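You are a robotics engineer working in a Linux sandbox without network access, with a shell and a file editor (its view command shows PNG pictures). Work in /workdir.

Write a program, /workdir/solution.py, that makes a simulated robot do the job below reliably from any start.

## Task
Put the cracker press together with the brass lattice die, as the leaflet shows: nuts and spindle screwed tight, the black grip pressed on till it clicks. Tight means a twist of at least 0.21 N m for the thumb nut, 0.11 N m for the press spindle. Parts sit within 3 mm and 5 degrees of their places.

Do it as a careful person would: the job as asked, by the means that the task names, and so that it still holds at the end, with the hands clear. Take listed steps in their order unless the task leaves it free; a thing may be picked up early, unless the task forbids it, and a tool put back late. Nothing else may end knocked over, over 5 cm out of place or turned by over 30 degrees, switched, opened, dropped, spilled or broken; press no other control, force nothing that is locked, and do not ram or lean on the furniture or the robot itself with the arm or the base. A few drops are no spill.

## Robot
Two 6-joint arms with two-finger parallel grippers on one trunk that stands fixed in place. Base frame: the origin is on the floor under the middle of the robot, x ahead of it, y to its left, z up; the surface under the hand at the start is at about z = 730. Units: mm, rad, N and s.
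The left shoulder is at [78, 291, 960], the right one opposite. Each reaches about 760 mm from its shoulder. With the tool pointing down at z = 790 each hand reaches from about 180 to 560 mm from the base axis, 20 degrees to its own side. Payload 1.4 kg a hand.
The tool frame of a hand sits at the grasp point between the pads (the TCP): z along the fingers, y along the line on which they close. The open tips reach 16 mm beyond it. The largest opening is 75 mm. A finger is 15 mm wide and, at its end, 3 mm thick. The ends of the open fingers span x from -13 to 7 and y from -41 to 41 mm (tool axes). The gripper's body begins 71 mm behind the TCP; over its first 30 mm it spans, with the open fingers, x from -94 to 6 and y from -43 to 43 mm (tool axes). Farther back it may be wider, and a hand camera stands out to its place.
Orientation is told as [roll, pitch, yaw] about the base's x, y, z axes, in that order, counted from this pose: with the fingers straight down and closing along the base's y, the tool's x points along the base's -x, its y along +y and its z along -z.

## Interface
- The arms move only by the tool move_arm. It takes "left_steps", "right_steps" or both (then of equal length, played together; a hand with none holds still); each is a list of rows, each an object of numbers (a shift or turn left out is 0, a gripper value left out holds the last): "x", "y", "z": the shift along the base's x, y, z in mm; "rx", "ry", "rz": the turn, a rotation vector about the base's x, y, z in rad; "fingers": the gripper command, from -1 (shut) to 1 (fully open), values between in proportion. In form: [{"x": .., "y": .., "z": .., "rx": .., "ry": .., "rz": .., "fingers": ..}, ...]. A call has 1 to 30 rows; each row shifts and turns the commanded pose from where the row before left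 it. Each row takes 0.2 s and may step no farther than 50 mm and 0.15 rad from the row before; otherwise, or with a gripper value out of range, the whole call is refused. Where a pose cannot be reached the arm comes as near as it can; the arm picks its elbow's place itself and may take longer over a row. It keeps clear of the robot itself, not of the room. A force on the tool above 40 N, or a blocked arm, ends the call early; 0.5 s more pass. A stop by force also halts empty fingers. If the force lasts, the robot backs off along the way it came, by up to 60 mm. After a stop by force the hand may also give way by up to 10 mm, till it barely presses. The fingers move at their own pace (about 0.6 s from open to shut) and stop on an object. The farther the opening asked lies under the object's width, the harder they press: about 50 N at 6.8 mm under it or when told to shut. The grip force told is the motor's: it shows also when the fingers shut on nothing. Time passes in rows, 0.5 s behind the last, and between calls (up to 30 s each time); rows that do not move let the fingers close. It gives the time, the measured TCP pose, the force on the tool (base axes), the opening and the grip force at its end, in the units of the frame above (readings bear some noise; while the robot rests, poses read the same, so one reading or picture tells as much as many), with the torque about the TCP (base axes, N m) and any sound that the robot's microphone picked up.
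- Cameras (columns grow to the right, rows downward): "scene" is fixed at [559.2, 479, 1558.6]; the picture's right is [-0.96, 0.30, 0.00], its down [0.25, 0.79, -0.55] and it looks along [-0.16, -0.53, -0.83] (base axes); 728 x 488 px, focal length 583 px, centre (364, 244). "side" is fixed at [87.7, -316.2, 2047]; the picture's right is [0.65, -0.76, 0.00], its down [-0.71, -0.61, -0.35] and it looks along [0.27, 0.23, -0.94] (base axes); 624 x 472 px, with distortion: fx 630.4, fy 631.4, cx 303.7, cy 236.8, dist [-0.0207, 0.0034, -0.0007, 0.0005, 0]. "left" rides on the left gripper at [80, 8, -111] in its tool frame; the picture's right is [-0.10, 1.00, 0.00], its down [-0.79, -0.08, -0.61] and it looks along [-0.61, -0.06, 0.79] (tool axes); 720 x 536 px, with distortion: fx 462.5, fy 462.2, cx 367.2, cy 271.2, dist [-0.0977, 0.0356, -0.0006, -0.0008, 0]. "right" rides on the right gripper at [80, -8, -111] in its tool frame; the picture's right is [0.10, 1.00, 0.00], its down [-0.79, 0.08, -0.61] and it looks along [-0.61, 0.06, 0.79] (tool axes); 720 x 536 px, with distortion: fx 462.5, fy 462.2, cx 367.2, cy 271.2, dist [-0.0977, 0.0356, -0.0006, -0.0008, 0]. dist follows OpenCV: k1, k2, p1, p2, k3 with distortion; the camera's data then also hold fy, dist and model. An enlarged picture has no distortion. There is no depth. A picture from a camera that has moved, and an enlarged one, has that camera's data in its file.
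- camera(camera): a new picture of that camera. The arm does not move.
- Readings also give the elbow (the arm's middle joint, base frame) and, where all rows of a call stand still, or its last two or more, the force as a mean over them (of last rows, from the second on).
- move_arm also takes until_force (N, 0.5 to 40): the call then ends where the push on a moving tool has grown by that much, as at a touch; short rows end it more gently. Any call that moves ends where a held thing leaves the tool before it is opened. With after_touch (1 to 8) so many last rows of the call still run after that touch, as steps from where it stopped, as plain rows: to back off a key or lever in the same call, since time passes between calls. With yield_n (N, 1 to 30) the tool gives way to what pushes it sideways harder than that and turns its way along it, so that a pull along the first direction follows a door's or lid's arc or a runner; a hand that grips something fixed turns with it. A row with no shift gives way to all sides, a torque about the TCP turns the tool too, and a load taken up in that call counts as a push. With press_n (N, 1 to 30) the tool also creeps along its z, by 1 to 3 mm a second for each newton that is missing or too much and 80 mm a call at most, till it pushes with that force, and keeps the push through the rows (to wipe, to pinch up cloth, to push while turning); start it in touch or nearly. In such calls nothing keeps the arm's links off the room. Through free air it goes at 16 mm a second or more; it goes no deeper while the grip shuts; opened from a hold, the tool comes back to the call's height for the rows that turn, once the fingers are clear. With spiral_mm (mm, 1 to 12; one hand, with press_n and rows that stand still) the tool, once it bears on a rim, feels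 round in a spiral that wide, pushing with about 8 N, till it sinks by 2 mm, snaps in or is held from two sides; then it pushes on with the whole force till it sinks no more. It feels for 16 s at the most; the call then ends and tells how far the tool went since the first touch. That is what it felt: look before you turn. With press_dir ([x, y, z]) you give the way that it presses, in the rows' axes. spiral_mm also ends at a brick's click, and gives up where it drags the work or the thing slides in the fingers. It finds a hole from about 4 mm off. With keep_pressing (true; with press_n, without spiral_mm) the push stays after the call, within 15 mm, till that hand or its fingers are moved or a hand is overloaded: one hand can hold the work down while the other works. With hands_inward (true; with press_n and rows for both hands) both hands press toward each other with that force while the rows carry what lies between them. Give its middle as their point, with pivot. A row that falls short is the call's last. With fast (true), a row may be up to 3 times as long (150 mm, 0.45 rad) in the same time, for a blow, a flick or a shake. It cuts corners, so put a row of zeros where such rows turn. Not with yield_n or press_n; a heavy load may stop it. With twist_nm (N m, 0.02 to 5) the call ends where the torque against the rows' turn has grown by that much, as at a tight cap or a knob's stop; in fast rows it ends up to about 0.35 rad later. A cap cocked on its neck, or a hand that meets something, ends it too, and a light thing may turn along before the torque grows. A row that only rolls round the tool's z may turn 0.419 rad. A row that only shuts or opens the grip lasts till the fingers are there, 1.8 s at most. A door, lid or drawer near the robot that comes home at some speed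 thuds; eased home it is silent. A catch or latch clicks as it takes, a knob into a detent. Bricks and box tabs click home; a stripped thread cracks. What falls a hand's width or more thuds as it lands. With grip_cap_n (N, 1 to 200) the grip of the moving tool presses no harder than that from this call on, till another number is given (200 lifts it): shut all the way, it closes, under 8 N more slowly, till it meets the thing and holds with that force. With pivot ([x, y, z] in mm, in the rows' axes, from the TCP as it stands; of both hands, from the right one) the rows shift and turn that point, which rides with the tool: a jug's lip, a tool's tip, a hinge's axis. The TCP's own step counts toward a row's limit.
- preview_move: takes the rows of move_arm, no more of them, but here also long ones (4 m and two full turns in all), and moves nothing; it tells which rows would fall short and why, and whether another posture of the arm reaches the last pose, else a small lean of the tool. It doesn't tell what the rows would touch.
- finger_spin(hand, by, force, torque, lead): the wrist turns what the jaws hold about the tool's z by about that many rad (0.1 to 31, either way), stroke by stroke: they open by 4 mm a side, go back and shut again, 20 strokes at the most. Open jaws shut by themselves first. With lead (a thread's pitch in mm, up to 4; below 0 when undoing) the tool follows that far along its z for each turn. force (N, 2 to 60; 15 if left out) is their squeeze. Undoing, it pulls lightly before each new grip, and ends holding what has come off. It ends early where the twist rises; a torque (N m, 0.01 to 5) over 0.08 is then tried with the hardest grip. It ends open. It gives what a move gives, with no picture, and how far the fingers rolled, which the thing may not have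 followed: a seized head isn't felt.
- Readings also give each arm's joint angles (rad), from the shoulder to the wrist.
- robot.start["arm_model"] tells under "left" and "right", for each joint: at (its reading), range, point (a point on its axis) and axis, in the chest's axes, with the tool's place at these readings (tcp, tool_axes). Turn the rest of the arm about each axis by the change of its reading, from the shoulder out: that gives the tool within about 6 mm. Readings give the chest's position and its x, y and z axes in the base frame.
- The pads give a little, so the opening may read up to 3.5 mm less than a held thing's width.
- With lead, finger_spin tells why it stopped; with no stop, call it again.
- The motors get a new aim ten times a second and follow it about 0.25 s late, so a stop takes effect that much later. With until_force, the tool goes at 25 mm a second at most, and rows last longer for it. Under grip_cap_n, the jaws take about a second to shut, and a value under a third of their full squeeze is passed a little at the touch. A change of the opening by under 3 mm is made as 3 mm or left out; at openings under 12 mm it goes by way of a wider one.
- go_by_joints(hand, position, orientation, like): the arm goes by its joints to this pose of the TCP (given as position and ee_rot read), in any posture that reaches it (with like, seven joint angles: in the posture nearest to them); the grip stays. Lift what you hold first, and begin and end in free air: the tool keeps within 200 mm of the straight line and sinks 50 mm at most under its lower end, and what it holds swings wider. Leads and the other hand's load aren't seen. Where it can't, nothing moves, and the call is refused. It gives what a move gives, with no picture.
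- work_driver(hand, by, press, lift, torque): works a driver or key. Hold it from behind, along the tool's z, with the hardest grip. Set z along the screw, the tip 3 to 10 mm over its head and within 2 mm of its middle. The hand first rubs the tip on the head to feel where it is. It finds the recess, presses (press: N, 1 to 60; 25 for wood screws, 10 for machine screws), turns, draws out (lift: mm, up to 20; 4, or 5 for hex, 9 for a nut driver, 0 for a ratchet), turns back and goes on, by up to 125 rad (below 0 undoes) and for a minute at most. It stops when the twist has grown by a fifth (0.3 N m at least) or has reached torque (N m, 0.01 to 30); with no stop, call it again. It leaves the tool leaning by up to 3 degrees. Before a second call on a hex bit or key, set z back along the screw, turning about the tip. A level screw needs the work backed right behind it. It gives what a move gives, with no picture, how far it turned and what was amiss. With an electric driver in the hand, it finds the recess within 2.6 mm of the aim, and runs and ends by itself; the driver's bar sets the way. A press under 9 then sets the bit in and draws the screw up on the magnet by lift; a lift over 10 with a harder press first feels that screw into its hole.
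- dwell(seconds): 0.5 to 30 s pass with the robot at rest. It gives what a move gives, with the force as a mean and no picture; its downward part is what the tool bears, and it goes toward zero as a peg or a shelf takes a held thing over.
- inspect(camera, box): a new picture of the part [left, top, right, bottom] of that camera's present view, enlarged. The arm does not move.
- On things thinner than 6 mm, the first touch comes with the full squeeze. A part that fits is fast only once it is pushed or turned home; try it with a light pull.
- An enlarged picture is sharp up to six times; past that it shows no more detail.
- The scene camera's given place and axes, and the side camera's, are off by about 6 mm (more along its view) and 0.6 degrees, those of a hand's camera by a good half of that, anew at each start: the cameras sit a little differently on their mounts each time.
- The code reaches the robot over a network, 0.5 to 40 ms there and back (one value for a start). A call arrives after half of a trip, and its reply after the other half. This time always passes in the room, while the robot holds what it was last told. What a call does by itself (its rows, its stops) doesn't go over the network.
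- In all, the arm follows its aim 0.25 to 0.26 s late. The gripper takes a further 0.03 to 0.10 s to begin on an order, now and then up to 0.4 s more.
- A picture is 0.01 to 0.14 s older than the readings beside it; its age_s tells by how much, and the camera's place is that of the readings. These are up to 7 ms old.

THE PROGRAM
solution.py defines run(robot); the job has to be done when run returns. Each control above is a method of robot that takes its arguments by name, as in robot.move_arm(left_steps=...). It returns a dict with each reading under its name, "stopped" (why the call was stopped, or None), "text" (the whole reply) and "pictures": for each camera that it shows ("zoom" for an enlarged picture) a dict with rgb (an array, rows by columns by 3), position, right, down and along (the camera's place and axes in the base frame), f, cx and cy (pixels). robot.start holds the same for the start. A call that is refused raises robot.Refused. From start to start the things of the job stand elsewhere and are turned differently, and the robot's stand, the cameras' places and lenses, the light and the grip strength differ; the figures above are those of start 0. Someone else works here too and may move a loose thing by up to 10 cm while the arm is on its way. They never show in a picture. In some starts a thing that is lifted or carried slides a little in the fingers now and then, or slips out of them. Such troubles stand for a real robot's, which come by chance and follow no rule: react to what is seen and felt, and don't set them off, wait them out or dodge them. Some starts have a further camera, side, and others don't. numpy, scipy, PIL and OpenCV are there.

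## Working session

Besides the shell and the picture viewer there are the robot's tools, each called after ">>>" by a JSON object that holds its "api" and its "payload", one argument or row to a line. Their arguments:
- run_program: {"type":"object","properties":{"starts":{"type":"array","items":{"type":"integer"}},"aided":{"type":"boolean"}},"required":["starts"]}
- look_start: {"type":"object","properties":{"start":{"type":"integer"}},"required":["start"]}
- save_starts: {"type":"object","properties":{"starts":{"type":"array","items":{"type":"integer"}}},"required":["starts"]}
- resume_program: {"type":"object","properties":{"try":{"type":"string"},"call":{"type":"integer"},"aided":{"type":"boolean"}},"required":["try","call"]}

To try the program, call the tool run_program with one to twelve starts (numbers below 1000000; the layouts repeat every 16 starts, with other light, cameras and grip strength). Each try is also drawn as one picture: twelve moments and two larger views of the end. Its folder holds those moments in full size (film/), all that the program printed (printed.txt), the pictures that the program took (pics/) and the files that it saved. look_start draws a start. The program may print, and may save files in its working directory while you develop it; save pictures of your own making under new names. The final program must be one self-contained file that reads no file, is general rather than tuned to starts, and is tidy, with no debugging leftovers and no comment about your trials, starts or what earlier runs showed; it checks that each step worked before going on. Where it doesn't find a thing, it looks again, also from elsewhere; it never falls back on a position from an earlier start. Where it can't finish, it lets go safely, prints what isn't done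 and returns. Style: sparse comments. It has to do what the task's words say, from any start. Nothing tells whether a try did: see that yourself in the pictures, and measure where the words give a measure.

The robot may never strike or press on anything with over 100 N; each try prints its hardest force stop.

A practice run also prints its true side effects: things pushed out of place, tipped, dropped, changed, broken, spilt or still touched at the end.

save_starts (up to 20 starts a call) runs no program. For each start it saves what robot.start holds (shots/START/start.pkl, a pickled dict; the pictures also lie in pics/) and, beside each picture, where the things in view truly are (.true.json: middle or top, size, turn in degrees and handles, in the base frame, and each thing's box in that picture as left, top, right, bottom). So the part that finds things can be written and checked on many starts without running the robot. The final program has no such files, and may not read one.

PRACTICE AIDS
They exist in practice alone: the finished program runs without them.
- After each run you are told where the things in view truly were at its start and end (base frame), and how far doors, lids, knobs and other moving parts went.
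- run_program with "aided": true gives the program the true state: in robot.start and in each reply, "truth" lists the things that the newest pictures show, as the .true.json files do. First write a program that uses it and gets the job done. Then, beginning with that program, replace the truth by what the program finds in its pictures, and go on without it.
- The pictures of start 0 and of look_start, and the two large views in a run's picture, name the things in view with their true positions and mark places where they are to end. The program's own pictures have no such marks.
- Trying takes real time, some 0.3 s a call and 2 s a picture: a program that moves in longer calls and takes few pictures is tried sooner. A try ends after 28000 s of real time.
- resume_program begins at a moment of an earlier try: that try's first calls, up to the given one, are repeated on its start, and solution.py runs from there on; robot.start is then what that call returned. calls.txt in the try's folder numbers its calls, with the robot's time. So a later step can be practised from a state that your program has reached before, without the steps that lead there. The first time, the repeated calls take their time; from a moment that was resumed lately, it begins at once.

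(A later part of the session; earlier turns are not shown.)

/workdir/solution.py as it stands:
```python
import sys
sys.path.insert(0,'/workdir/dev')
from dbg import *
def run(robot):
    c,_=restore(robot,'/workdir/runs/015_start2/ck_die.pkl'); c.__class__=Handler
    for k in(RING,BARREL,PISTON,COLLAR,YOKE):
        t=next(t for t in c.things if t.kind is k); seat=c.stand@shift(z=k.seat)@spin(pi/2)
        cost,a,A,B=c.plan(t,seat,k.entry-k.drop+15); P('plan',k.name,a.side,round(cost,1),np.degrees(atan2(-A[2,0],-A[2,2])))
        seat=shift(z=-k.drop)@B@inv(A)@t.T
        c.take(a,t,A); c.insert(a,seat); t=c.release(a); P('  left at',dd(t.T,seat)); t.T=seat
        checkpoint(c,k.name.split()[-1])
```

```bash
cd /workdir && cat src/a_geo.py src/b_parts.py
```

```text
import copy
import itertools
from functools import cached_property, lru_cache
from math import acos, atan2, cos, hypot, pi, sin

import cv2
import numpy as np
from numpy.linalg import inv, norm
from scipy.spatial import ConvexHull
from scipy.spatial.transform import Rotation

# ---------------------------------------------------------------- poses

DOWN = np.diag([-1.0, 1.0, -1.0])
UP = np.array([0.0, 0.0, 1.0])
rad = np.radians


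def turn(v):
    return cv2.Rodrigues(np.asarray(v, float))[0]


def rotvec(R):
    return Rotation.from_matrix(R).as_rotvec()


def pose(R=None, p=(0, 0, 0)):
    T = np.eye(4)
    if R is not None:
        T[:3, :3] = R
    T[:3, 3] = p
    return T


def shift(x=0.0, y=0.0, z=0.0):
    return pose(None, (x, y, z))


def spin(angle):
    return pose(turn(angle * UP))


def tip(angle):
    return pose(turn([0, angle, 0]))


def apply(T, X):
    return np.asarray(X, float) @ T[:3, :3].T + T[:3, 3]


def nudge(T, d):
    return pose(turn(d[3:]) @ T[:3, :3], T[:3, 3] + d[:3])


def diff(A, B):
    return np.r_[A[:3, 3] - B[:3, 3], rotvec(A[:3, :3] @ B[:3, :3].T)]


def squared(T):
    u, _, v = np.linalg.svd(T[:3, :3])
    return pose(u @ v, T[:3, 3])


def between(a, b):
    """The smallest rotation that takes direction a to direction b."""
    w = np.cross(a, b)
    return turn(w / (norm(w) + 1e-12) * np.arctan2(norm(w), np.dot(a, b)))


def aim(heading, tilt):
    """Tool axes: fingers closing level, tilted from straight down toward the heading."""
    return turn(heading * UP) @ turn([0, -tilt, 0]) @ DOWN


def lean(T):
    return np.arccos(np.clip(T[2, 2], -1, 1))


def wrap(a, period=2 * np.pi):
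    return (a + period / 2) % period - period / 2


def spread(*sigmas):
    return np.diag(np.square(np.array(sigmas, float)))


# ---------------------------------------------------------------- shapes


class Solid:
    """A convex body (cylinder about z, or polytope) with bores along z, and the edges it shows."""

    def __init__(self, points, lines=(), circle=None, holes=(), opaque=True):
        self.points = np.array(points, float)
        self.lines, self.circle, self.holes, self.opaque = list(lines), circle, holes, opaque
        self.z = self.points[:, 2].min(), self.points[:, 2].max()
        if circle:
            self.planes = np.array([[0, 0, -1, self.z[0]], [0, 0, 1, -self.z[1]]])
        elif opaque:
            self.planes = np.unique(ConvexHull(self.points).equations.round(5), axis=0)

    def blocks(self, P, D, far, skin):
        along = D @ self.planes[:, :3].T
        t = -(P @ self.planes[:, :3].T + self.planes[:, 3] + skin) / np.where(abs(along) < 1e-9, 1e-9, along)
        a = np.maximum(np.where(along <= -1e-9, t, 0).max(1), 0)
        b = np.minimum(np.where(along > -1e-9, t, 1e9).min(1), far)
        if self.circle:
            lo, hi = tube_span(P, D, *self.circle[:2], self.circle[2] - skin)
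            a, b = np.maximum(a, lo), np.minimum(b, hi)
        hit = b > a
        for x, y, r in self.holes:
            lo, hi = tube_span(P, D, x, y, r + skin)
            hit &= (lo > a) | (hi < b)
        return hit

    def skin(self, spacing):
        """Points all over the surface."""
        out = []
        for a, b, c in self.points[ConvexHull(self.points).simplices]:
            n = int(max(norm(a - b), norm(b - c), norm(c - a)) / spacing * 1.5) + 1
            i, j = np.triu_indices(n + 1)
            out.append(a + np.outer(i / n, b - a) + np.outer((n - j) / n, c - a))
        out = np.vstack([self.points, *out])
        return out[np.unique(np.round(out / spacing), axis=0, return_index=True)[1]]

    def distance(self, P):
        d = (self.planes[:, :3] @ P.T + self.planes[:, 3:]).max(0)
        if self.circle:
            e = np.hypot(P[:, 0] - self.circle[0], P[:, 1] - self.circle[1]) - self.circle[2]
            d = np.where((d > 0) & (e > 0), np.hypot(d, e), np.maximum(d, e))
        for x, y, r in self.holes:
            d = np.maximum(d, r - np.hypot(P[:, 0] - x, P[:, 1] - y))
        return d


def tube_span(P, D, x, y, r):
    o = P[:, :2] - (x, y)
    a, b = (D[:, :2] ** 2).sum(1) + 1e-12, (o * D[:, :2]).sum(1)
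    q = b * b - a * ((o * o).sum(1) - r * r)
    w = np.sqrt(np.maximum(q, 0))
    return np.where(q > 0, (-b - w) / a, 1e9), np.where(q > 0, (-b + w) / a, -1e9)


def ring_points(r, z, n, x=0.0, y=0.0, phase=0.0):
    t = phase + np.arange(n) * 2 * np.pi / n
    return np.c_[x + r * np.cos(t), y + r * np.sin(t), np.full(n, z)]


def disc(r, z0, z1, bore=0.0, x=0.0, y=0.0):
    points = np.vstack([ring_points(r, z, 16, x, y) for z in (z0, z1)])
    return Solid(points, circle=(x, y, r), holes=[(x, y, bore)] if bore else [])


def prism(corners, z0, z1, holes=()):
    low, top = ([(*c[:2], z) for c in corners] for z in (z0, z1))
    lines = [(f[i - 1], f[i]) for f in (low, top) for i in range(len(f))] + list(zip(low, top))
    return Solid(low + top, lines, holes=holes)


def slab(hx, hy, z0, z1, holes=(), x=0.0, y=0.0):
    return prism([(x + hx, y + hy), (x - hx, y + hy), (x - hx, y - hy), (x + hx, y - hy)], z0, z1, holes)


def blank(solid):
    """A body that hides others but whose own edges are too soft to go by."""
    solid.lines = []
    return solid


def wire(points):
    return Solid(points, zip(points[:-1], points[1:]), opaque=False)


def outline(shape, eye, density, counts=None):
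    """Points and tangents on the edges that a shape may show to the eye."""
    P, D = [], []

    def count(length, least):
        return counts[len(P)] if counts else max(least, int(length * density))

    for s in shape:
        lines, circles = list(s.lines), list(s.holes)
        if s.circle:
            x, y, r = s.circle
            circles.append(s.circle)
            mid = np.arctan2(eye[1] - y, eye[0] - x)
            half = np.arccos(r / max(r, np.hypot(eye[0] - x, eye[1] - y)))
            lines += [[(x + r * np.cos(t), y + r * np.sin(t), z) for z in s.z] for t in (mid - half, mid + half)]
        for a, b in np.array(lines, float).reshape(-1, 2, 3):
            n = count(norm(b - a), 1)
            P.append(a + np.outer((np.arange(n) + 0.5) / n, b - a))
            D.append(np.tile((b - a) / norm(b - a), (n, 1)))
        for x, y, r in circles:
            for z in s.z:
                n = count(2 * np.pi * r, 12)
                P.append(ring_points(r, z, n, x, y))
                D.append(ring_points(1, 0, n, phase=np.pi / 2))
    return np.vstack(P), np.vstack(D), [len(p) for p in P]


def hidden(shape, T, X, eye, skin):
    P = apply(inv(T), X)
    D = apply(inv(T), eye) - P
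    far = norm(D, axis=1)
    out = np.zeros(len(P), bool)
    for s in shape:
        if s.opaque:
            out |= s.blocks(P, D / far[:, None], far, skin)
    return out


def finger_edges(gap):
    outer = [(7, 3.9, 11), (7, 5.2, 4), (7, 6.5, -4), (7, 10.4, -18.3), (7, 15.2, -30), (7, 19.4, -40.3)]
    inner = [(3, 0, 16), (-3, 0, 16), (-5.6, 0, 14.4), (-19.7, 0, -0.2), (-32.8, 0.6, -15.2)]
    return [wire([(x, s * (gap / 2 + y), z) for x, y, z in line]) for s in (1, -1) for line in (outer, inner)]


@lru_cache(maxsize=None)
def hand_shape(gap):
    tip = [(x, y, z) for z, t, xs in ((16, 3.3, (5, -4)), (11, 4, (7, -9)), (-5, 6.7, (7, -24))) for x in xs for y in (0, t)]
    mid = [(x, y, z) for z, t, xs in ((-5, 6.7, (7, -24)), (-42, 20.5, (7, -59))) for x in xs for y in (0, t)]
    root = [(x, y, z) for z, t, xs in ((-42, 20.5, (7, -59)), (-55, 25, (7, -94)), (-68, 25, (7, -94))) for x in xs
            for y in (0, t if x > -70 else 16)]
    fingers = [Solid([(x, s * (gap / 2 + y), z) for x, y, z in piece]) for piece in (tip, mid, root) for s in (1, -1)]
    return fingers + [slab(50, 43, -88, -60, x=-44), disc(30, -180, -88, x=-44)]


@lru_cache(maxsize=None)
def hand_cloud(gap):
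    solids = hand_shape(gap) + [slab(16, 24, -130, -96, x=82), slab(35, 12, -125, -105, x=35), slab(60, 32, -215, -130, x=-72)]
    return np.vstack([s.skin(4 if s.z[1] > -50 else 7 if s.z[1] > -90 else 10) for s in solids])


# ---------------------------------------------------------------- pictures


class View:
    def __init__(self, picture, T=None):
        self.rgb = picture["rgb"]
        self.h, self.w = self.rgb.shape[:2]
        axes = np.array([picture[k] for k in ("right", "down", "along")]).T
        self.T = squared(pose(axes, picture["position"])) if T is None else T
        self.f = np.array([picture["f"], picture.get("fy", picture["f"])])
        self.c = np.array([picture["cx"], picture["cy"]]) - 0.5
        self.dist = np.array(picture.get("dist", np.zeros(5)), float)
        self.tone = cv2.GaussianBlur(16 * np.sqrt(self.rgb.astype(np.float32) + 8), (0, 0), 0.7)
        self.covers = []

    @property
    def eye(self):
        return self.T[:3, 3]

    def pixel(self, X):
        C = (np.asarray(X) - self.eye) @ self.T[:3, :3]
        x, y = (np.clip(C[..., i] / np.maximum(C[..., 2], 1), -1.5, 1.5) for i in (0, 1))
        k1, k2, p1, p2, k3 = self.dist
        r = x * x + y * y
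        g = 1 + r * (k1 + r * (k2 + r * k3))
        return np.stack([x * g + 2 * p1 * x * y + p2 * (r + 2 * x * x),
                         y * g + p1 * (r + 2 * y * y) + 2 * p2 * x * y], -1) * self.f + self.c

    def ray(self, uv):
        K = np.array([[self.f[0], 0, self.c[0]], [0, self.f[1], self.c[1]], [0, 0, 1]])
        n = cv2.undistortPoints(np.asarray(uv, float).reshape(-1, 1, 2), K, self.dist).reshape(-1, 2)
        return np.c_[n, np.ones(len(n))] @ self.T[:3, :3].T

    def on_level(self, uv, z):
        d = self.ray(uv)
        return self.eye + d * ((z - self.eye[2]) / d[:, 2])[:, None]

    def inside(self, uv, margin=3):
        return (uv > margin).all(-1) & (uv < (self.w - 1 - margin, self.h - 1 - margin)).all(-1)

    def showing(self, mask):
        """The same view with a mask in place of the picture."""
        v = copy.copy(self)
        v.__dict__.pop("grain", None)
        v.tone = 50 * cv2.GaussianBlur(mask.astype(np.float32), (0, 0), 1)[..., None].repeat(3, 2)
        return v

    def lean(self):  # DEV
        v = copy.copy(self)  # DEV
        v.__dict__.pop("grain", None)  # DEV
        v.tone = None  # DEV
        return v  # DEV

    def paint(self, shape, T, scale=1.0):
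        mask = np.zeros((int(self.h * scale), int(self.w * scale)), np.uint8)
        for s in shape:
            if s.opaque:
                uv = np.round(self.pixel(apply(T, s.points)) * scale * 8).astype(np.int32)
                cv2.fillConvexPoly(mask, cv2.convexHull(uv), 1, 8, 3)
        return mask

    def covered(self):
        mask = np.zeros((self.h, self.w), np.uint8)
        for shape, T in self.covers:
            mask |= self.paint(shape, T)
        return cv2.dilate(mask, np.ones((5, 5)))

    @cached_property
    def grain(self):
        """Edge strength and direction (as a doubled angle) at each pixel."""
        gx, gy = cv2.Sobel(self.tone, -1, 1, 0) / 8, cv2.Sobel(self.tone, -1, 0, 1) / 8
        a, b, c = (np.einsum("ijk,ijk->ij", u, v) for u, v in ((gx, gx), (gy, gy), (gx, gy)))
        return np.dstack([a - b, 2 * c]) / (a + b + 12)[..., None]

    def red(self):
        r, g, b = cv2.split(cv2.GaussianBlur(self.rgb.astype(np.float32), (0, 0), 1) + 4)
        return (r > 2.1 * g) & (b > 0.7 * g)


def sample(image, uv):
    uv = np.asarray(uv, np.float32)
    grid = uv.reshape(-1, uv.shape[-2], 2)
    out = cv2.remap(image, grid[..., 0], grid[..., 1], cv2.INTER_LINEAR, borderMode=cv2.BORDER_REPLICATE)
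    return out.reshape(uv.shape[:-1] + image.shape[2:])


def visible_edges(view, shape, T, others=(), step=4.0, full=False):
    eye = apply(inv(T), view.eye)
    P, D, counts = outline(shape, eye, min(2.0, view.f[0] / norm(eye) / step))
    X = apply(T, P)
    uv = view.pixel(X)
    ok = view.inside(uv)
    ok[ok] = ~hidden(shape, T, X[ok], view.eye, 0.15)
    for other, at in [*others, *view.covers]:
        ok[ok] = ~hidden(other, at, X[ok], view.eye, -0.7)
    t = view.pixel(X[ok] + 0.1 * D[ok] @ T[:3, :3].T) - uv[ok]
    normal = np.c_[-t[:, 1], t[:, 0]] / (norm(t, axis=1)[:, None] + 1e-12)
    return (X[ok], uv[ok], normal, ok, counts) if full else (X[ok], uv[ok], normal)


def nearest_edges(view, uv, normal, sigma):
    """For each point: how far along its normal the likeliest picture edge lies, and how clear it is."""
    reach = int(np.ceil(2.5 * sigma)) + 1
    grid = uv[:, None] + np.arange(-reach - 1, reach + 2)[None, :, None] * normal[:, None]
    side = np.c_[normal[:, 1], -normal[:, 0]][:, None]
    line = sum(sample(view.tone, grid + a * side) for a in (-1.2, 0, 1.2)) / 3
    G = norm(line[:, 2:] - line[:, :-2], axis=2) / 2
    left, mid, right = G[:, :-2], G[:, 1:-1], G[:, 2:]
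    peak = (mid >= left) & (mid > right)
    off = np.arange(1 - reach, reach) + peak * 0.5 * (left - right) / np.minimum(left - 2 * mid + right, -1e-6)
    clear = peak * mid ** 2 / (mid ** 2 + 16)
    pick = np.arange(len(uv)), (clear * mid ** 0.3 * np.exp(-0.5 * (off / sigma) ** 2)).argmax(1)
    return off[pick], clear[pick]


def pixel_jacobian(view, X, origin):
    G = np.stack([(view.pixel(X + 0.05 * e) - view.pixel(X)) / 0.05 for e in np.eye(3)], 2)
    return np.concatenate([G, np.cross((X - origin)[:, None], G)], 2)


def edge_jacobian(view, X, normal, origin):
    return (pixel_jacobian(view, X, origin) * normal[..., None]).sum(1)


def fit(views, shape, T, cov, sigmas=(4, 3, 2, 1.5, 1, 1), others=(), mean=None):
    """Pull a shape's pose onto the pictures' edges. Gives pose, share of edges found, covariance."""
    mean = T if mean is None else mean
    prior = inv(cov)
    score, H = 0.0, np.zeros((6, 6))
    for sigma in sigmas:
        rows = []
        for v in views:
            X, uv, normal = visible_edges(v, shape, T, others)
            if len(X) >= 6:
                rows.append((edge_jacobian(v, X, normal, T[:3, 3]), *nearest_edges(v, uv, normal, sigma)))
        if not rows:
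            return T, 0.0, cov
        A, off, clear = (np.concatenate(c) for c in zip(*rows))
        d, pull = np.zeros(6), prior @ diff(T, mean)
        for _ in range(5):
            w = clear / (1 + ((off - A @ d) / (0.6 * sigma)) ** 2) ** 2 / (2 * sigma ** 2)
            H = (A * w[:, None]).T @ A
            d = np.linalg.solve(H + prior, A.T @ (w * off) - pull)
        T = nudge(T, d)
        score = float(np.sum(clear * (abs(off - A @ d) < 1)) / (len(off) + 8))
    return T, score, inv(H + prior)


def locate(view, shape, T, cov, others=(), tries=4):
    """Like fit, but searches all poses that the covariance allows."""
    X, uv, normal = visible_edges(view, shape, T, others)
    if len(X) < 12:
        return T, 0.0, cov
    X, uv, normal = (a[::len(X) // 160 + 1] for a in (X, uv, normal))
    J, root = pixel_jacobian(view, X, T[:3, 3]), np.linalg.cholesky(cov)
    _, sizes, axes = np.linalg.svd((J @ root).reshape(-1, 6) / np.sqrt(len(X)), full_matrices=False)
    step = 2.5
    while np.prod(2 * np.floor(3 * sizes / step) + 1) > 12000:
        step *= 1.15
    steps = [np.arange(-n, n + 1) * step for n in np.floor(3 * sizes / step)]
    grid = np.stack(np.meshgrid(*steps), -1).reshape(-1, 6)
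    grid = grid[norm(grid / sizes, axis=1) < 3.4]
    moves = (grid / sizes) @ axes @ root.T
    field = sample(cv2.GaussianBlur(view.grain, (0, 0), 0.55 * step), uv + np.einsum("nij,mj->mni", J, moves))
    merit = np.einsum("mni,ni->m", field, doubled(normal)) * np.exp(-0.02 * ((grid / sizes) ** 2).sum(1))
    sigmas = [*np.geomspace(step, 1, int(3.5 * np.log(step)) + 2), 1]
    found, least = [], 0.7 * merit.max()
    while len(found) < tries and merit.max() >= least and np.isfinite(merit.max()) or not found:
        i = merit.argmax()
        found.append(fit([view], shape, nudge(T, moves[i]), cov, sigmas, others, T))
        merit[norm(grid - grid[i], axis=1) < 1.8 * step] = -np.inf
    return max(found, key=lambda f: f[1] - 0.003 * diff(f[0], T) @ np.linalg.solve(cov, diff(f[0], T)))


def doubled(normal):
    return np.stack([normal[..., 0] ** 2 - normal[..., 1] ** 2, 2 * normal[..., 0] * normal[..., 1]], -1)
# ---------------------------------------------------------------- the press

PAD = np.array([0.0, 0.0, 13.0])
ROD, ROD_TOP = 60.0, 209.5

STAND = [blank(slab(55, 85, 0, 14)), slab(37.9, 77.8, 60.5, 72, [(0, 0, 20.2)]),
         *[disc(12.5, 13, 62, y=y) for y in (ROD, -ROD)], *[disc(3.7, 72, 208.4, y=y) for y in (ROD, -ROD)]]


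class Kind:
    """A part: its shape (upright, foot at z = 0), where it is gripped and where it belongs on the stand."""

    def __init__(self, name, shape, width=0.0, pad=0.0, seat=0.0, entry=0.0, weight=0.0, sides=0, squeeze=200,
                 drop=0.0):
        self.name, self.shape, self.width, self.pad = name, shape, width, pad
        self.seat, self.entry, self.weight, self.sides, self.squeeze = seat, entry, weight, sides, squeeze
        self.drop = drop
        self.cloud = np.vstack([s.skin(5) for s in shape if s.opaque])
        self.low, self.high = self.cloud.min(0), self.cloud.max(0)
        self.height, self.middle = self.high[2], (self.low + self.high) / 2
        self.hover = self.height - pad + 25

    def __reduce__(self):  # DEV
        return next(k for k, v in globals().items() if v is self)  # DEV


def die_shape():
    return [disc(19.5, 0, 8), disc(29, 8, 16), disc(22.4, 16, 32), disc(21.3, 32, 34.2)]


DIE = Kind("lattice die", die_shape(), 44.6, 24, 64, 8, 3.3)
STAR = Kind("star die", die_shape())
RING = Kind("sealing ring", [disc(29, 0, 8, 23.2)], 58, 6.2, 80, 18, squeeze=4)
BARREL = Kind("press barrel", [disc(27, 0, 80, 23)], 54, 60, 88, 10, 3.0)
PISTON = Kind("piston", [disc(22, 0, 26), disc(9, 26, 50)], 18, 44, 98, 70, 0.7, drop=21)
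COLLAR = Kind("barrel collar", [disc(22.3, 0, 6, 12), disc(29, 6, 15, 12)], 58, 11.5, 162, 6, 0.8)
YOKE = Kind("press yoke", [slab(76, 15, 0, 12, [(ROD, 0, 4.75), (-ROD, 0, 4.75), (0, 0, 6.8)])], 30, 6.5, 177, 32.5, sides=2)
NUT = Kind("thumb nut", [disc(14.7, 0, 14, 4.5)], 29.4, 7.5, 189, 20.5)
SPINDLE = Kind("press spindle", [disc(5.9, 0, 21), disc(14, 21, 42), disc(6, 42, 58)], 28, 31, 168, 21)
GRIP = Kind("hand grip", [disc(12.6, 0, 15), prism(ring_points(28, 0, 6), 15, 29.5)], 48.5, 20, 210, 16, sides=6)
SOCKET = Kind("socket", [disc(14.2, 0, 22, 6.6)])
FRAME = Kind("press stand", STAND)
LEAFLET = Kind("leaflet", [Solid([(x, y, z) for x, z in ((148, 0), (330, 270), (360, 270), (360, 0)) for y in (-218, 218)])])


class Thing:
    def __init__(self, kind, T):
        self.kind, self.T = kind, T

    @property
    def middle(self):
        return apply(self.T, self.kind.middle)

    def clearance(self, P, enough):
        """The least distance to the points, which are given as rows x, y, z."""
        reach = abs(self.T[:3, :3]) @ (self.kind.high - self.kind.middle) + enough
        for i, mid in zip((2, 1, 0), self.middle[::-1]):
            P = P[:, abs(P[i] - mid) < reach[i]]
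            if not P.size:
                return enough
        P = (P.T - self.T[:3, 3]) @ self.T[:3, :3]
        return min(s.distance(P).min() for s in self.kind.shape if s.opaque)
```

```bash
cd /workdir && cat src/c_arm.py src/d_cell.py
```

```text
# ---------------------------------------------------------------- arms

LIMITS = np.array([[-2.5, 2.5], [-1.45, 1.98], [0.48, 2.95], [-1.48, 1.48], [0.2, 2.94], [-1.98, 1.98]])
UPPER, FORE, BEND, WRIST, TOOL = 264.0, hypot(60, 245), atan2(60, 245), 74.0, np.array([44.0, 0.0, 166.3])

# What the readings miss: joint offsets, joint play, sag per mm of lever, base shift, camera mount.
OFFSET, PLAY, SAG, BASE, MOUNT = slice(0, 6), slice(6, 12), slice(12, 18), slice(18, 21), slice(21, 27)
SAG_MEAN = rad([0, 0.0007, 0.001, 0.006, 0.003, 0])
PLAY_SIZE = rad([0.14, 0.1, 0.1, 0.2, 0.22, 0.2])
STIFFNESS = 1000 * np.array([80.0, 80, 80, 10, 10, 10])
STICK = 0.004
ERROR_SIZE = np.r_[rad([1.5, 1.2, 1.2, 2, 2, 2]), PLAY_SIZE, 0.7 * SAG_MEAN + 1e-7, 7, 7, 3, [0.5] * 3, [0.008] * 3]


class Trouble(Exception):
    pass


class Chain:
    """Closed-form kinematics: a yaw joint, three pitch joints and a two-joint wrist."""

    def __init__(self, side, chest):
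        self.s = s = -1 if side == "left" else 1
        self.base = np.array(chest) + (60, -300 * s, 0)
        self.rest = np.array([[1.0, 0, 0], [0, 0, s], [0, -s, 0]])

    def fk(self, q):
        a, b, c = q[1], q[1] + q[2] - BEND, q[1] + q[2] + q[3]
        yaw = turn([0, 0, self.s * q[0]])
        wrist = [20 + UPPER * sin(a) + FORE * sin(b) + WRIST * sin(c), 0, UPPER * cos(a) + FORE * cos(b) + WRIST * cos(c)]
        R = yaw @ turn([0, c, 0]) @ turn([self.s * q[4], 0, 0]) @ turn([0, q[5], 0]) @ self.rest
        return pose(R, self.base + yaw @ wrist + R @ TOOL)

    def ik(self, T):
        x, y, z = T[:3, 3] - T[:3, :3] @ TOOL - self.base
        yaw = atan2(y, x)
        M = turn([0, 0, -yaw]) @ T[:3, :3] @ self.rest.T
        c = atan2(self.s * M[0, 1], self.s * M[2, 1])
        r, z = hypot(x, y) - 20 - WRIST * sin(c), z - WRIST * cos(c)
        elbow = acos(np.clip((r * r + z * z - UPPER ** 2 - FORE ** 2) / (2 * UPPER * FORE), -1, 1))
        a = atan2(r, z) - atan2(FORE * sin(elbow), UPPER + FORE * cos(elbow))
        return np.array([self.s * yaw, a, elbow + BEND, wrap(c - a - elbow - BEND), acos(np.clip(M[1, 1], -1, 1)),
                         atan2(self.s * M[1, 0], -self.s * M[1, 2])])

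    def jacobian(self, q):
        """For the point between the pads."""
        T = self.fk(q)
        out = np.zeros((6, 6))
        for i, d in enumerate(1e-5 * np.eye(6)):
            step = (self.fk(q + d) - T) / 1e-5
            W = step[:3, :3] @ T[:3, :3].T
            out[:, i] = *apply(step, PAD), W[2, 1], W[0, 2], W[1, 0]
        return out

    def links(self, q):
        """Points along the forearm and wrist."""
        a, b, c = q[1], q[1] + q[2] - BEND, q[1] + q[2] + q[3]
        elbow, fore, wrist = (n * np.array([sin(t), 0, cos(t)]) for n, t in ((UPPER, a), (FORE, b), (WRIST, c)))
        points = [elbow + t * fore for t in np.linspace(0, 1, 9)] + [elbow + fore + t * wrist for t in (0.5, 1)]
        return self.base + (np.array(points) + (20, 0, 0)) @ turn([0, 0, self.s * q[0]]).T

    def levers(self, q):
        """How far the hand's weight hangs out from each joint."""
        a, b, c = q[1], q[1] + q[2] - BEND, q[1] + q[2] + q[3]
        hand = (WRIST + 36 * sin(q[4])) * sin(c)
        return np.array([0, UPPER * sin(a) + FORE * sin(b) + hand, FORE * sin(b) + hand, hand, -36 * cos(q[4]) * cos(c), 0])


def slack(q):
    return min((q - LIMITS[:, 0]).min(), (LIMITS[:, 1] - q).min())


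def eased(length):
    n = max(1, int(np.ceil(1.5 * length)))
    t = np.arange(1, n + 1) / n
    return t * t * (3 - 2 * t)


class Arm:
    """Moves and sees in the true frame of the stand, learning what its readings miss."""

    def __init__(self, cell, side):
        self.cell, self.side = cell, side
        self.chain = Chain(side, cell.now["chest position"])
        self.x, self.P = np.zeros(len(ERROR_SIZE)), spread(*ERROR_SIZE)
        self.x[SAG] = SAG_MEAN
        self.mount, self.cmd = np.eye(4), self.read
        self.goal, self.trim, self.push = self.q, np.zeros(6), np.zeros(6)
        self.load = None

    def reading(self, name):
        return np.array(self.cell.now[f"{self.side}_{name}"])

    @property
    def read(self):
        return pose(Rotation.from_euler("xyz", self.reading("ee_rot")).as_matrix() @ DOWN, self.reading("position"))

    @property
    def q(self):
        return self.chain.ik(self.read)

    @property
    def gap(self):
        return float(self.reading("finger_gap"))

    @property
    def tool(self):
        return self.tool_at(self.q)

    def tool_at(self, q, x=None):
        x = self.x if x is None else x
        return shift(*x[BASE]) @ self.chain.fk(q + x[OFFSET] + x[PLAY] + x[SAG] * self.chain.levers(q))

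    def joints_for(self, T):
        q = self.chain.ik(shift(*-self.x[BASE]) @ T) - self.x[OFFSET] - self.x[PLAY]
        return q - self.x[SAG] * self.chain.levers(q)

    # ------------------------------------------------------------ seeing

    def find_fingers(self, picture):
        """Learn how the camera sits on the hand from where the fingers show."""
        view = View(picture)
        view.T = inv(self.read) @ view.T
        dark = view.showing(cv2.GaussianBlur(view.rgb.max(2), (0, 0), 1.5) < 75)
        shape, cov, found = finger_edges(self.gap), spread(8, 8, 8, 0.006, 0.006, 0.006), []
        for depth in (-8, 0, 8):
            T = fit([dark], shape, shift(*depth * view.T[:3, 2]), cov, (20, 14, 10, 6, 4), mean=np.eye(4))[0]
            found.append(fit([view], shape, T, cov, mean=np.eye(4)))
        T, score, _ = max(found, key=lambda f: f[1])
        self.mount = inv(T)
        return score

    def eye_at(self, view, x):
        return self.tool_at(view.q, x) @ nudge(np.eye(4), x[MOUNT]) @ self.mount @ view.on_hand

    def refresh(self, view):
        view.T, view.tool = self.eye_at(view, self.x), self.tool_at(view.q)
        view.covers = [(hand_shape(view.gap), view.tool)]
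        return view

    def view_of(self, picture):
        view = View(picture)
        view.q, view.on_hand, view.gap = self.q, inv(self.read) @ view.T, round(self.gap)
        return self.refresh(view)

    def look(self, box=None):
        if box is None:
            return self.view_of(self.cell.call("camera", camera=self.side)["pictures"][self.side])
        return self.view_of(self.cell.call("inspect", camera=self.side, box=box)["pictures"]["zoom"])

    def apparent(self, view, T, x):
        """Where a thing at T would seem to be in the view if the errors were x, and the derivative of that."""
        def seen(y):
            return view.T @ inv(self.eye_at(view, y)) @ T
        here = seen(x)
        return here, np.array([diff(seen(x + d), here) for d in 0.01 * np.diag(ERROR_SIZE)]).T / (0.01 * ERROR_SIZE)

    def doubt(self, view, T, P=None):
        J = self.apparent(view, T, self.x)[1]
        return J @ (self.P if P is None else P) @ J.T + spread(0.1, 0.1, 0.1, 0.001, 0.001, 0.001)

    def anchor(self, view, shape, T, others=(), least=0.5):
        """Correct the arm's errors by a thing whose place is known."""
        cov = self.doubt(view, T)
        seen, score, left = locate(view, shape, T, cov, others)
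        if 0 < score < 0.65:
            loose = self.P.copy()
            loose[PLAY, PLAY] += spread(*3 * PLAY_SIZE)
            again = locate(view, shape, T, self.doubt(view, T, loose), others)
            if again[1] > max(least, score + 0.08):
                (seen, score, left), self.P = again, loose
        if score > least:
            x = self.x
            for _ in range(2):
                expected, J = self.apparent(view, T, x)
                gain = self.P @ J.T @ inv(J @ self.P @ J.T + spread(0.1, 0.1, 0.1, 0.001, 0.001, 0.001))
                x = self.x + gain @ (diff(seen, expected) + J @ (x - self.x))
            self.x, self.P = x, self.P - gain @ J @ self.P + gain @ left @ gain.T
            self.refresh(view)
        return score

    def age(self, moved):
        """Play is taken up anew as the joints move or their load changes."""
        keep = np.ones(len(self.x))
        keep[PLAY] = 0.9 * np.exp(-abs(moved) / 0.1)
        self.x = self.x * keep
        self.P = self.P * np.outer(keep, keep) + np.diag((1 - keep ** 2) * ERROR_SIZE ** 2)

    # ------------------------------------------------------------ moving

    def run(self, rows, **options):
        before = self.q
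        for i in range(0, len(rows), 30):
            stopped = self.cell.call("move_arm", **{f"{self.side}_steps": rows[i:i + 30]}, **options)["stopped"]
            if stopped:
                self.cmd, self.goal, self.trim, self.push = self.read, self.q, np.zeros(6), np.zeros(6)
                break
        self.age(self.q - before)
        if stopped:
            raise Trouble(stopped)

    def follow(self, qs, push=None, **options):
        """Run through joint angles while the wrench that the hand exerts (N, N mm) goes over to push."""
        push = self.push if push is None else np.r_[push, np.zeros(6 - len(push))]
        weight = np.r_[self.load.kind.weight * UP if self.load else np.zeros(3), 0, 0, 0]
        rows = []
        for i, q in enumerate(qs):
            self.trim = np.clip(self.trim + q - self.goal, np.minimum(self.trim, -STICK), np.maximum(self.trim, STICK))
            wrench = weight + push + (self.push - push) * (1 - (i + 1) / len(qs))
            T = self.chain.fk(q + self.trim + self.chain.jacobian(q).T @ wrench / STIFFNESS)
            d = diff(T, self.cmd)
            n = int(max(norm(d[:3]) / 49, norm(d[3:]) / 0.148)) + 1
            rows += [dict(zip(("x", "y", "z", "rx", "ry", "rz"), map(float, d / n)))] * n
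            self.cmd, self.goal = T, q
        self.age(self.chain.jacobian(q).T @ (push - self.push) / 5000)
        self.push = push
        return self.run(rows, **options)

    def glide(self, legs):
        qs, a = [], self.goal
        for b, pace in legs:
            path = [self.chain.fk(a + t * (b - a)) for t in np.linspace(0, 1, 5)]
            d = np.array([diff(v, u) for u, v in zip(path, path[1:])])
            length = max(norm(d[:, :3], axis=1).sum(), 320 * norm(d[:, 3:], axis=1).sum()) / pace
            qs += [a + t * (b - a) for t in eased(length)] + [b]
            a = b
        return self.follow(qs, ())

    def reach(self, T, push=(), pace=12.0, rows=1):
        """Go straight to a pose."""
        start = self.tool_at(self.goal)
        d = diff(T, start)
        steps = eased(max(norm(d[:3]) / pace, 300 * norm(d[3:]) / pace, rows / 1.5))
        return self.follow([self.joints_for(nudge(start, t * d)) for t in steps], push)

    def fingers(self, gap, **options):
        return self.run([{"fingers": float(np.clip(gap / 37.5 - 1, -1, 1))}], **options)

    def settle(self, goal, within=0.5, point=PAD, tries=6):
        """Creep up on a pose against the joints' friction."""
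        for _ in range(tries):
            error = diff(goal @ shift(*point), self.tool @ shift(*point))
            if norm(error[:3]) < within and norm(error[3:]) < within / 60:
                return True
            q = self.joints_for(goal)
            miss, lead = q - self.q, self.goal + self.trim - self.q
            way = np.sign(miss) * (abs(miss) > within / np.array([700, 700, 500, 330, 250, 120]))
            aim_at = self.goal + self.trim + 0.8 * miss * abs(way) + way * np.clip(0.002 - way * lead, 0, 0.006)
            self.goal, self.trim = q, np.clip(aim_at - q, -0.03, 0.03)
            self.follow([q])
        return False
# ---------------------------------------------------------------- the work place

BOARD = 742.0
HAND = Kind("hand", hand_shape(75) + [slab(90, 35, -260, -95, x=-10)])
PARK = np.array([-0.45, -0.1, 1.75, 1.2, pi / 2, 0.0])


class Cell:
    """The robot, what stands around it, and ways between."""

    def __init__(self, robot):
        self.robot, self.now = robot, dict(robot.start)
        self.arms = [Arm(self, side) for side in ("left", "right")]
        self.stand, self.things = None, []

    def call(self, name, **arguments):
        reply = getattr(self.robot, name)(**arguments)
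        self.now.update(reply)
        return reply

    def other(self, arm):
        return self.arms[arm is self.arms[0]]

    def around(self, T, *skip):
        """What may hide a thing at T."""
        return [(t.kind.shape, t.T) for t in self.things
                if t not in skip and t.kind is not LEAFLET and norm(t.T[:2, 3] - T[:2, 3]) < 220]

    def room(self, arm, tool, gap, load=None, skip=(), enough=25.0):
        """The least distance between the arm, with its load, and anything else."""
        P = hand_cloud(round(gap))
        if load:
            P = np.vstack([P, apply(load.T, load.kind.cloud)])
        grace = np.maximum(0, 12 + 0.25 * np.minimum(P[:, 2], 0))
        P, links = tool[:3, :3] @ P.T + tool[:3, 3:], arm.chain.links(arm.chain.ik(tool)).T
        least = min(enough, (P[2] + grace).min() - BOARD)
        for t in self.things + [Thing(HAND, self.other(arm).tool)]:
            if t not in skip:
                least = min(least, t.clearance(P, max(least, 0)))
                if t.kind.height > 100 or t.kind is HAND:
                    least = min(least, t.clearance(links, max(least, 0) + 42) - 42)
        return least

    def travel(self, arm, goal):
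        """Go to the joint angles by the shortest clear way that is found."""
        def room(q):
            return self.room(arm, arm.tool_at(q), arm.gap, arm.load, enough=40)

        def raised(q):
            T, out = arm.tool_at(q), [q]
            outward = np.r_[T[:2, 3] - arm.chain.base[:2], 0]
            outward /= norm(outward)
            behind = np.cross(UP, T[:3, 1])
            behind *= np.sign(behind @ outward) / (norm(behind) + 1e-9)
            for up, back in ((40, 0), (90, 0), (150, 0), (220, 0), (290, 0), (25, 80), (70, 60), (70, 130), (220, 120)):
                for lift in (0, 0.25, 0.5, 0.8):
                    via = arm.joints_for(nudge(T, np.r_[up * UP - back * behind, lift * np.cross(outward, UP)]))
                    if slack(via) > 0:
                        out.append(via)
                        break
            return out

        ends = [(arm.tool_at(q)[:3, 3], 0.6 * room(q)) for q in (arm.goal, goal)]
        if ends[1][1] <= 0:
            raise Trouble(f"no room for the {arm.side} hand")

        def length(a, b):
            return norm((a - b) * (450, 450, 350, 240, 170, 90))

        def tightest(a, b):
            """The least room on a leg, or 0 where that is too little."""
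            t, least, total = 0.0, 40.0, length(a, b) + 1e-6
            while t < 1:
                q = a + t * (b - a)
                here, away = room(q), [norm(arm.tool_at(q)[:3, 3] - p) for p, _ in ends]
                excused = ends[0][1] < 0.5 and away[0] < 8
                if here < min(18, *(max(r, 0.5) + 0.08 * max(d - 40, 0) for d, (_, r) in zip(away, ends))) and not excused:
                    return 0
                t, least = t + max(0.6 * here, 3) / total, min(least, max(here, 1))
            return least

        first, last = raised(arm.goal), raised(goal)
        nodes = first + last + [PARK * (0, 1, 1, 1, 1, 1), PARK]
        n, end = len(first), len(first) + len(last)
        ways = [[0, i, *via, j, n] for i in range(n) for j in range(n, end) for via in ([], [end], [end + 1])]
        ways = [list(dict.fromkeys(w)) for w in ways]
        ways.sort(key=lambda w: sum(length(nodes[i], nodes[j]) + 25 for i, j in zip(w, w[1:])))
        known = {}
        for way in ways:
            legs = list(zip(way, way[1:]))
            if all(known.get(leg, 1) for leg in legs):
                for i, j in legs:
                    known[i, j] = known.get((i, j)) or tightest(nodes[i], nodes[j])
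                    if not known[i, j]:
                        break
                else:
                    return arm.glide([(nodes[j], np.clip(2.2 * known[i, j], 14, 45)) for i, j in legs])
        raise Trouble(f"no clear way for the {arm.side} arm")

    # ------------------------------------------------------------ choosing grasps

    def strain(self, arm, tool, rise):
        """How awkward it is to work between this pose and one higher by rise; inf when out of reach."""
        qs = [arm.joints_for(shift(z=z) @ tool) for z in (-3, rise)]
        if min(map(slack, qs)) < 0.02:
            return np.inf
        return sum(0.1 / (slack(q) + 0.05) + 0.25 * q[5] ** 2 + 0.5 * (q[4] - pi / 2) ** 2 for q in qs)

    def options(self, arm, tools, rise):
        rated = ((self.strain(arm, T, rise), T) for T in tools)
        return sorted((r for r in rated if r[0] < np.inf), key=lambda r: r[0])

    def easiest(self, arm, options, rise, gap, skip, bound=np.inf):
        """The best of some rated tool poses once the room around them is counted too."""
        best = bound, None
        for cost, tool in options:
            if cost >= best[0]:
                break
            worst = cost
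            for z in np.linspace(0, rise, 4):
                room = self.room(arm, shift(z=z) @ tool, gap, skip=skip, enough=12)
                worst = max(worst, cost + 12 / (room + 1) - 12 / 13 if room > 0 else np.inf)
                if worst >= best[0]:
                    break
            else:
                best = worst, tool
        return best

    def plan(self, thing, seat, rise, arms=None):
        """The easiest way to take a thing and set it at the seat in one grasp: cost, arm, and both tool poses."""
        kind, ways = thing.kind, []
        for arm, tilt in itertools.product(arms or self.arms, rad(np.arange(-50, 111, 5))):
            take = self.options(arm, grasps(kind, tilt, thing.T), kind.hover)
            put = take and self.options(arm, grasps(kind, tilt, shift(z=kind.drop) @ seat), rise)
            if put:
                ways.append((2 * (tilt - rad(25)) ** 2, arm, take, put))
        best = np.inf, None, None, None
        for base, arm, take, put in sorted(ways, key=lambda w: w[0] + w[2][0][0] + w[3][0][0]):
            a, first = self.easiest(arm, take, kind.hover, kind.width + 10, [thing], best[0] - base - put[0][0])
            if first is not None:
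                b, last = self.easiest(arm, put, rise, kind.width + 3, [thing], best[0] - base - a)
                if last is not None:
                    best = base + a + b, arm, first, last
        return best


def grasps(kind, tilt, T):
    """Tool poses that hold a part at T with the tool tilted so far from its axis."""
    hold = shift(z=kind.pad) @ pose(aim(0, tilt)) @ shift(*-PAD)
    return [T @ spin(a) @ hold for a in np.arange(0, 2 * pi - 1e-6, 2 * pi / (kind.sides or 48))]


def facing(target, heading, tilt, distance):
    """The tool pose whose camera has the target clear of the fingers."""
    R = aim(heading, tilt)
    return pose(R, target - R @ (np.array([80, 0, -110]) + distance * np.array([-0.37, 0, 0.93])))
```

```bash
cd /workdir && cat src/f_job.py dev/dbg.py dev/tl.py build.py
```

```text
# ---------------------------------------------------------------- handling


def P(*a):  # DEV
    import dbg  # DEV
    dbg.P(*a)  # DEV


def dd(A, B):  # DEV
    return np.r_[diff(A, B)[:3], np.degrees(diff(A, B)[3:])]  # DEV


class Handler(Cell):
    """Takes parts and sets them in place."""

    def take(self, arm, thing, tool):
        kind, grasp = thing.kind, inv(thing.T) @ tool
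        if norm(self.other(arm).q - PARK) > 0.2:
            self.travel(self.other(arm), PARK)
        self.travel(arm, arm.joints_for(shift(z=kind.hover) @ tool))
        arm.fingers(min(75, kind.width + 12), grip_cap_n=kind.squeeze)
        for near in (False, True):
            view = arm.look()
            cov = arm.doubt(view, thing.T) + spread(3, 3, 0.1, 0.001, 0.001, 0.05)
            T, score, _ = locate(view, kind.shape, thing.T, cov, self.around(thing.T, thing))
            P("  seen", round(score, 2), dd(T, thing.T))  # DEV
            self.snap("seen", view, [(kind.shape, T)])  # DEV
            tool = T @ grasp if kind.sides else shift(*T[:3, 3] - thing.T[:3, 3]) @ tool
            thing.T = T
            if not near:
                arm.reach(tool)
            arm.settle(tool, 1.0, tries=4)
            P("  at", dd(arm.tool, tool))  # DEV
        arm.fingers(0)
        held = inv(arm.tool) @ thing.T
        held[1, 3] -= apply(held, kind.pad * UP)[1]
        P("  gap", arm.gap, arm.reading("gripper_force"))  # DEV
        self.things.remove(thing)
        arm.load = Thing(kind, held)
        arm.reach(shift(z=kind.hover + 5) @ arm.tool)
        P("  lag", (arm.goal - arm.q) * 1e3, "unit", arm.chain.jacobian(arm.q)[2] / STIFFNESS * 1e3, arm.reading("wrist_force"))  # DEV
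        self.check_load(arm)

    def check_load(self, arm):
        """See how the part sits in the fingers, and where the stand is."""
        view, load = arm.look(), arm.load
        T, score, _ = locate(view, load.kind.shape, view.tool @ load.T, spread(1.2, 1.2, 1.2, 0.015, 0.015, 0.015))
        was = load.T  # DEV
        load.T = inv(view.tool) @ T
        others = self.around(self.stand, self.things[0]) + [(load.kind.shape, T)]
        seen = arm.anchor(view, STAND, self.stand, others) if norm(T[:2, 3] - self.stand[:2, 3]) < 90 else 0
        P("  load", round(score, 2), round(seen, 2), dd(load.T, was), arm.gap)  # DEV
        self.snap("load", view, [(load.kind.shape, view.tool @ load.T), (STAND, self.stand)] + others[:-1])  # DEV

    def snap(self, name, view, items):  # DEV
        import dbg  # DEV
        dbg.keep(f"v{self.robot.n:03d}_{name}", (view.lean(), items))  # DEV

    def insert(self, arm, seat):
        kind = arm.load.kind

        def at(z, x=0.0, y=0.0):
            return shift(x, y, z) @ seat @ inv(arm.load.T)

        def height():
            P("    err", dd(arm.tool @ arm.load.T, seat), arm.reading("wrist_force"))  # DEV
            return (arm.tool @ arm.load.T)[2, 3] - seat[2, 3]

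        def circle(z, radius, turns):
            t = np.arange(1, 7.5 * turns + 1) / (7.5 * turns)
            r, a = radius * np.minimum(t / 0.88, (1 - t) / 0.12), 2 * pi * turns * t
            arm.follow([arm.joints_for(at(z, x, y)) for x, y in zip(r * np.cos(a), r * np.sin(a))])

        self.travel(arm, arm.joints_for(at(kind.entry + 20)))
        self.check_load(arm)
        inside = kind.entry - 3
        for attempt in range(4):
            arm.reach(at(kind.entry + 5), pace=6)
            arm.settle(at(kind.entry + 5), 1.0, tries=4)
            height()  # DEV
            arm.reach(at(max(kind.entry - 6, 0)), -1.0 * UP, rows=5)
            self.check_load(arm)
            if height() > inside:
                circle(max(kind.entry - 6, 0), 7 + attempt, 4)
                self.check_load(arm)
            if height() < inside:
                break
            arm.reach(at(kind.entry + 14))
            self.check_load(arm)
        else:
            raise Trouble(f"the {kind.name} would not go in")
        arm.reach(at(kind.drop), -(1.5 * UP) * (not kind.drop), pace=6, rows=3)
        self.check_load(arm)
        height()

    def release(self, arm, opening=4.0):
        load, arm.load = arm.load, None
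        thing = Thing(load.kind, arm.tool @ load.T)
        arm.trim = np.zeros(6)
        arm.follow([arm.q] * 2, np.zeros(6))
        arm.fingers(load.kind.width + opening)
        arm.reach(shift(z=load.kind.hover + load.kind.drop) @ arm.tool, pace=8)
        self.things.append(thing)
        return thing
from tl import *
import core
LOG=None
def P(*a):
    global LOG
    if LOG is None: LOG=open('log.txt','w')
    print(*a,file=LOG,flush=True)
class Spy:
    def __init__(s,robot,n=0): s.r=robot; s.n=n; s.start=robot.start; s.truth={}; s.note(robot.start); s.rec=[]
    def note(s,r):
        for t in r.get('truth') or []:
            k=t['name']
            if k=='thumb nut': continue
            s.truth[k]=t
        if r.get('truth'):
            n=[t for t in r['truth'] if t['name']=='thumb nut']
            s.nuts=list({tuple(t['centre']):t for t in n}.values())
    def __getattr__(s,name):
        def f(**kw):
            s.n+=1
            r=getattr(s.r,name)(**kw); s.note(r)
            if r.get('stopped'): P('   STOP',s.n,name,r['stopped'])
            return r
        return f
def tp(spy,name):
    t=spy.truth[name]; return t['centre'],t['yaw'],t['tilt']
def checkpoint(cell,name,extra=None):
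    r=cell.robot; cell.robot=None; now=cell.now; cell.now={k:v for k,v in now.items() if k!='pictures'}
    pickle.dump((r.n,cell,extra),open(f'ck_{name}.pkl','wb')); cell.robot=r; cell.now=now; P('CHECKPOINT',name,r.n,'t',cell.now['time_s'])
def restore(robot,path):
    n,cell,extra=pickle.load(open(path,'rb')); cell.robot=Spy(robot,n); cell.now.update(robot.start)
    for a in cell.arms:
        if not hasattr(a,'goal'): a.goal,a.trim,a.push=a.chain.ik(a.cmd),np.zeros(6),np.zeros(6)
    return cell,extra
def keep(name,obj): pickle.dump(obj,open(name+'.pkl','wb'))
def shot(name,v,items=(),scale=1,gamma=.8): cv2.imwrite(name+'.png',draw(v,list(items),scale,None,gamma)[...,::-1])
KN={k.name:k for k in(DIE,STAR,RING,BARREL,PISTON,COLLAR,YOKE,NUT,SPINDLE,GRIP)}
def truepose(t):
    k=KN[t['name']]
    T=shift(*t['centre'])@spin(rad(t['yaw']))
    if t['tilt']>45: T=T@spin(pi/2)@tip(pi/2)
    return T@shift(*-k.middle)
def setup(robot):
    spy=Spy(robot); c=Cell(spy); t=spy.truth['star die']['centre']
    c.stand=shift(t[0]+135,t[1]-240,742); c.things=[Thing(FRAME,c.stand),Thing(LEAFLET,c.stand),Thing(SOCKET,c.stand@shift(82,-151))]
    c.things+=[Thing(KN[t['name']],truepose(t)) for t in list(spy.truth.values())+spy.nuts if t['name'] in KN]
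    for a in c.arms:
        P('fingers',a.find_fingers(robot.start['pictures'][a.side]))
    for a in c.arms: c.travel(a,PARK)
    for a in c.arms:
        target=apply(c.stand,(0,0,90)); d=target-a.chain.base; h0=atan2(d[1],d[0])
        for dh,tilt,dist in((0,20,330),(35,35,300),(-35,35,300),(0,50,260),(0,10,260)):
            q=a.joints_for(facing(target,h0+rad(dh),rad(tilt),dist))
            if slack(q)<0 or c.room(a,a.tool_at(q),75)<20: P('skip',dh,tilt); continue
            c.travel(a,q); v=a.look(); T0=v.T; s=a.anchor(v,STAND,c.stand,c.around(c.stand,c.things[0])); P(a.side,round(s,2),dd(T0,v.T))
        c.travel(a,PARK)
    return c
def box_of(view,X,margin=12):
    uv=view.pixel(X); lo,hi=uv.min(0)-margin,uv.max(0)+margin; size=np.array([view.w,view.h])
    k=np.clip(((hi-lo)/size).max(),1/6,1); a=np.clip((lo+hi-k*size)/2,0,size*(1-k))
    return [int(x) for x in(*a,*(a+k*size))]
def pick(c,thing,seat,rise,tag=''):
    k=thing.kind; cost,a,A,B=c.plan(thing,seat,rise); P('plan',k.name,a.side,round(cost,1),np.degrees(atan2(-A[2,0],-A[2,2])))
    o=c.other(a)
    if norm(o.q-PARK)>.2: c.travel(o,PARK)
    G=inv(thing.T)@A; a.fingers(min(75,k.width+12),grip_cap_n=k.squeeze); c.travel(a,a.joints_for(shift(z=k.hover)@A))
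    for i in range(2):
        v=a.look(); cov=a.doubt(v,thing.T)+spread(3,3,.1,.001,.001,.05)
        T,s,_=locate(v,k.shape,thing.T,cov,c.around(thing.T,thing)); P('  seen',round(s,2),dd(T,thing.T)); thing.T=T
        goal=shift(*(T[:3,3]-(A@inv(G))[:3,3]))@A
        if k.sides: goal=T@G
        if i==0: a.reach(goal)
        a.settle(goal,1.,tries=4); P('  at',dd(a.tool,goal))
    a.fingers(0); P('  gap',a.gap,a.reading('gripper_force')); held=inv(a.tool)@thing.T; held[1,3]-=(held@shift(z=k.pad))[1,3]
    c.things.remove(thing); a.load=Thing(k,held); a.reach(shift(z=k.hover+10)@a.tool);P('  lag',(a.goal-a.q)*1e3,'unit',a.chain.jacobian(a.q)[2]/STIFFNESS*1e3); a.P[PLAY,PLAY]+=np.diag(PLAY_SIZE**2)
    v=a.look(); z=a.look(box_of(v,apply(a.tool@held,k.cloud))); keep('hand'+tag,(v,z,held))
    T,s,cov=locate(z,k.shape,a.tool@held,spread(1.5,1.5,1.5,.02,.02,.02)); shot('hand'+tag,z,[(k.shape,T)],2)
    P('  in hand',round(s,2),dd(inv(a.tool)@T,held),np.sqrt(np.diag(cov)),a.gap); a.load.T=inv(a.tool)@T
    return a,B@inv(G)

def seer(c,a,seat):
    k=a.load.kind
    def see(tag,save=False):
        v=a.look(); T,s,_=locate(v,k.shape,a.tool@a.load.T,spread(.7,.7,.7,.01,.01,.01)); v.covers.append((k.shape,T))
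        held=inv(a.tool)@T; s2=a.anchor(v,STAND,c.stand,c.around(c.stand,c.things[0]))
        if save: shot(tag,v,[(k.shape,a.tool@held),(STAND,c.stand)],2)
        P(tag,round(s,2),round(s2,2),'held',dd(held,a.load.T)[[0,1,2,4]],'err',dd(a.tool@held,seat),'F',a.reading('wrist_force'),'lag',np.round((a.goal-a.q)*1e3))
        return v
    return see
def getv(f):
    v,items=pickle.load(open(f,'rb')); v.tone=cv2.GaussianBlur(16*np.sqrt(v.rgb.astype(np.float32)+8),(0,0),.7); return v,items
def sheet(files,cols=3,w=520,crop=None,fn='/workdir/tmp/a.png',gamma=.8):
    ims=[]
    for f in files:
        v,items=getv(f); im=draw(v,items,2,None,gamma)
        ims.append(im if crop is None else im[crop[1]*2:crop[3]*2,crop[0]*2:crop[2]*2])
    mont(ims,cols,w,fn,[os.path.basename(f)[:-4] for f in files])
from core import *
from mont import mont
import pickle,glob,os,time
np.set_printoptions(precision=2,suppress=True,linewidth=170)
exec(open('/workdir/dev/tools.py').read().split("linewidth=170)")[1].replace("edge_jacobian(v,X,u,nrm","edge_jacobian(v,X,nrm"))
def dd(A,B):
    d=diff(A,B); return np.r_[d[:3],np.degrees(d[3:])]
def lastrun(): return sorted(glob.glob('/workdir/runs/*'))[-1]
import glob,sys
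def text(files): return "\n\n".join(open(f).read().strip("\n")+"\n" for f in files)
src=sorted(glob.glob('/workdir/src/[a-z]_*.py'))
open('/workdir/dev/core.py','w').write(text(src))
if len(sys.argv)>1 and sys.argv[1]=='final': open('/workdir/solution.py','w').write(__import__('re').sub(r'\n\n\n+( +)',r'\n\n\1',''.join(l for l in text(src).splitlines(True) if '# DEV' not in l)))
elif len(sys.argv)>1: open('/workdir/solution.py','w').write("import sys\nsys.path.insert(0,'/workdir/dev')\n"+open(sys.argv[1]).read())
```

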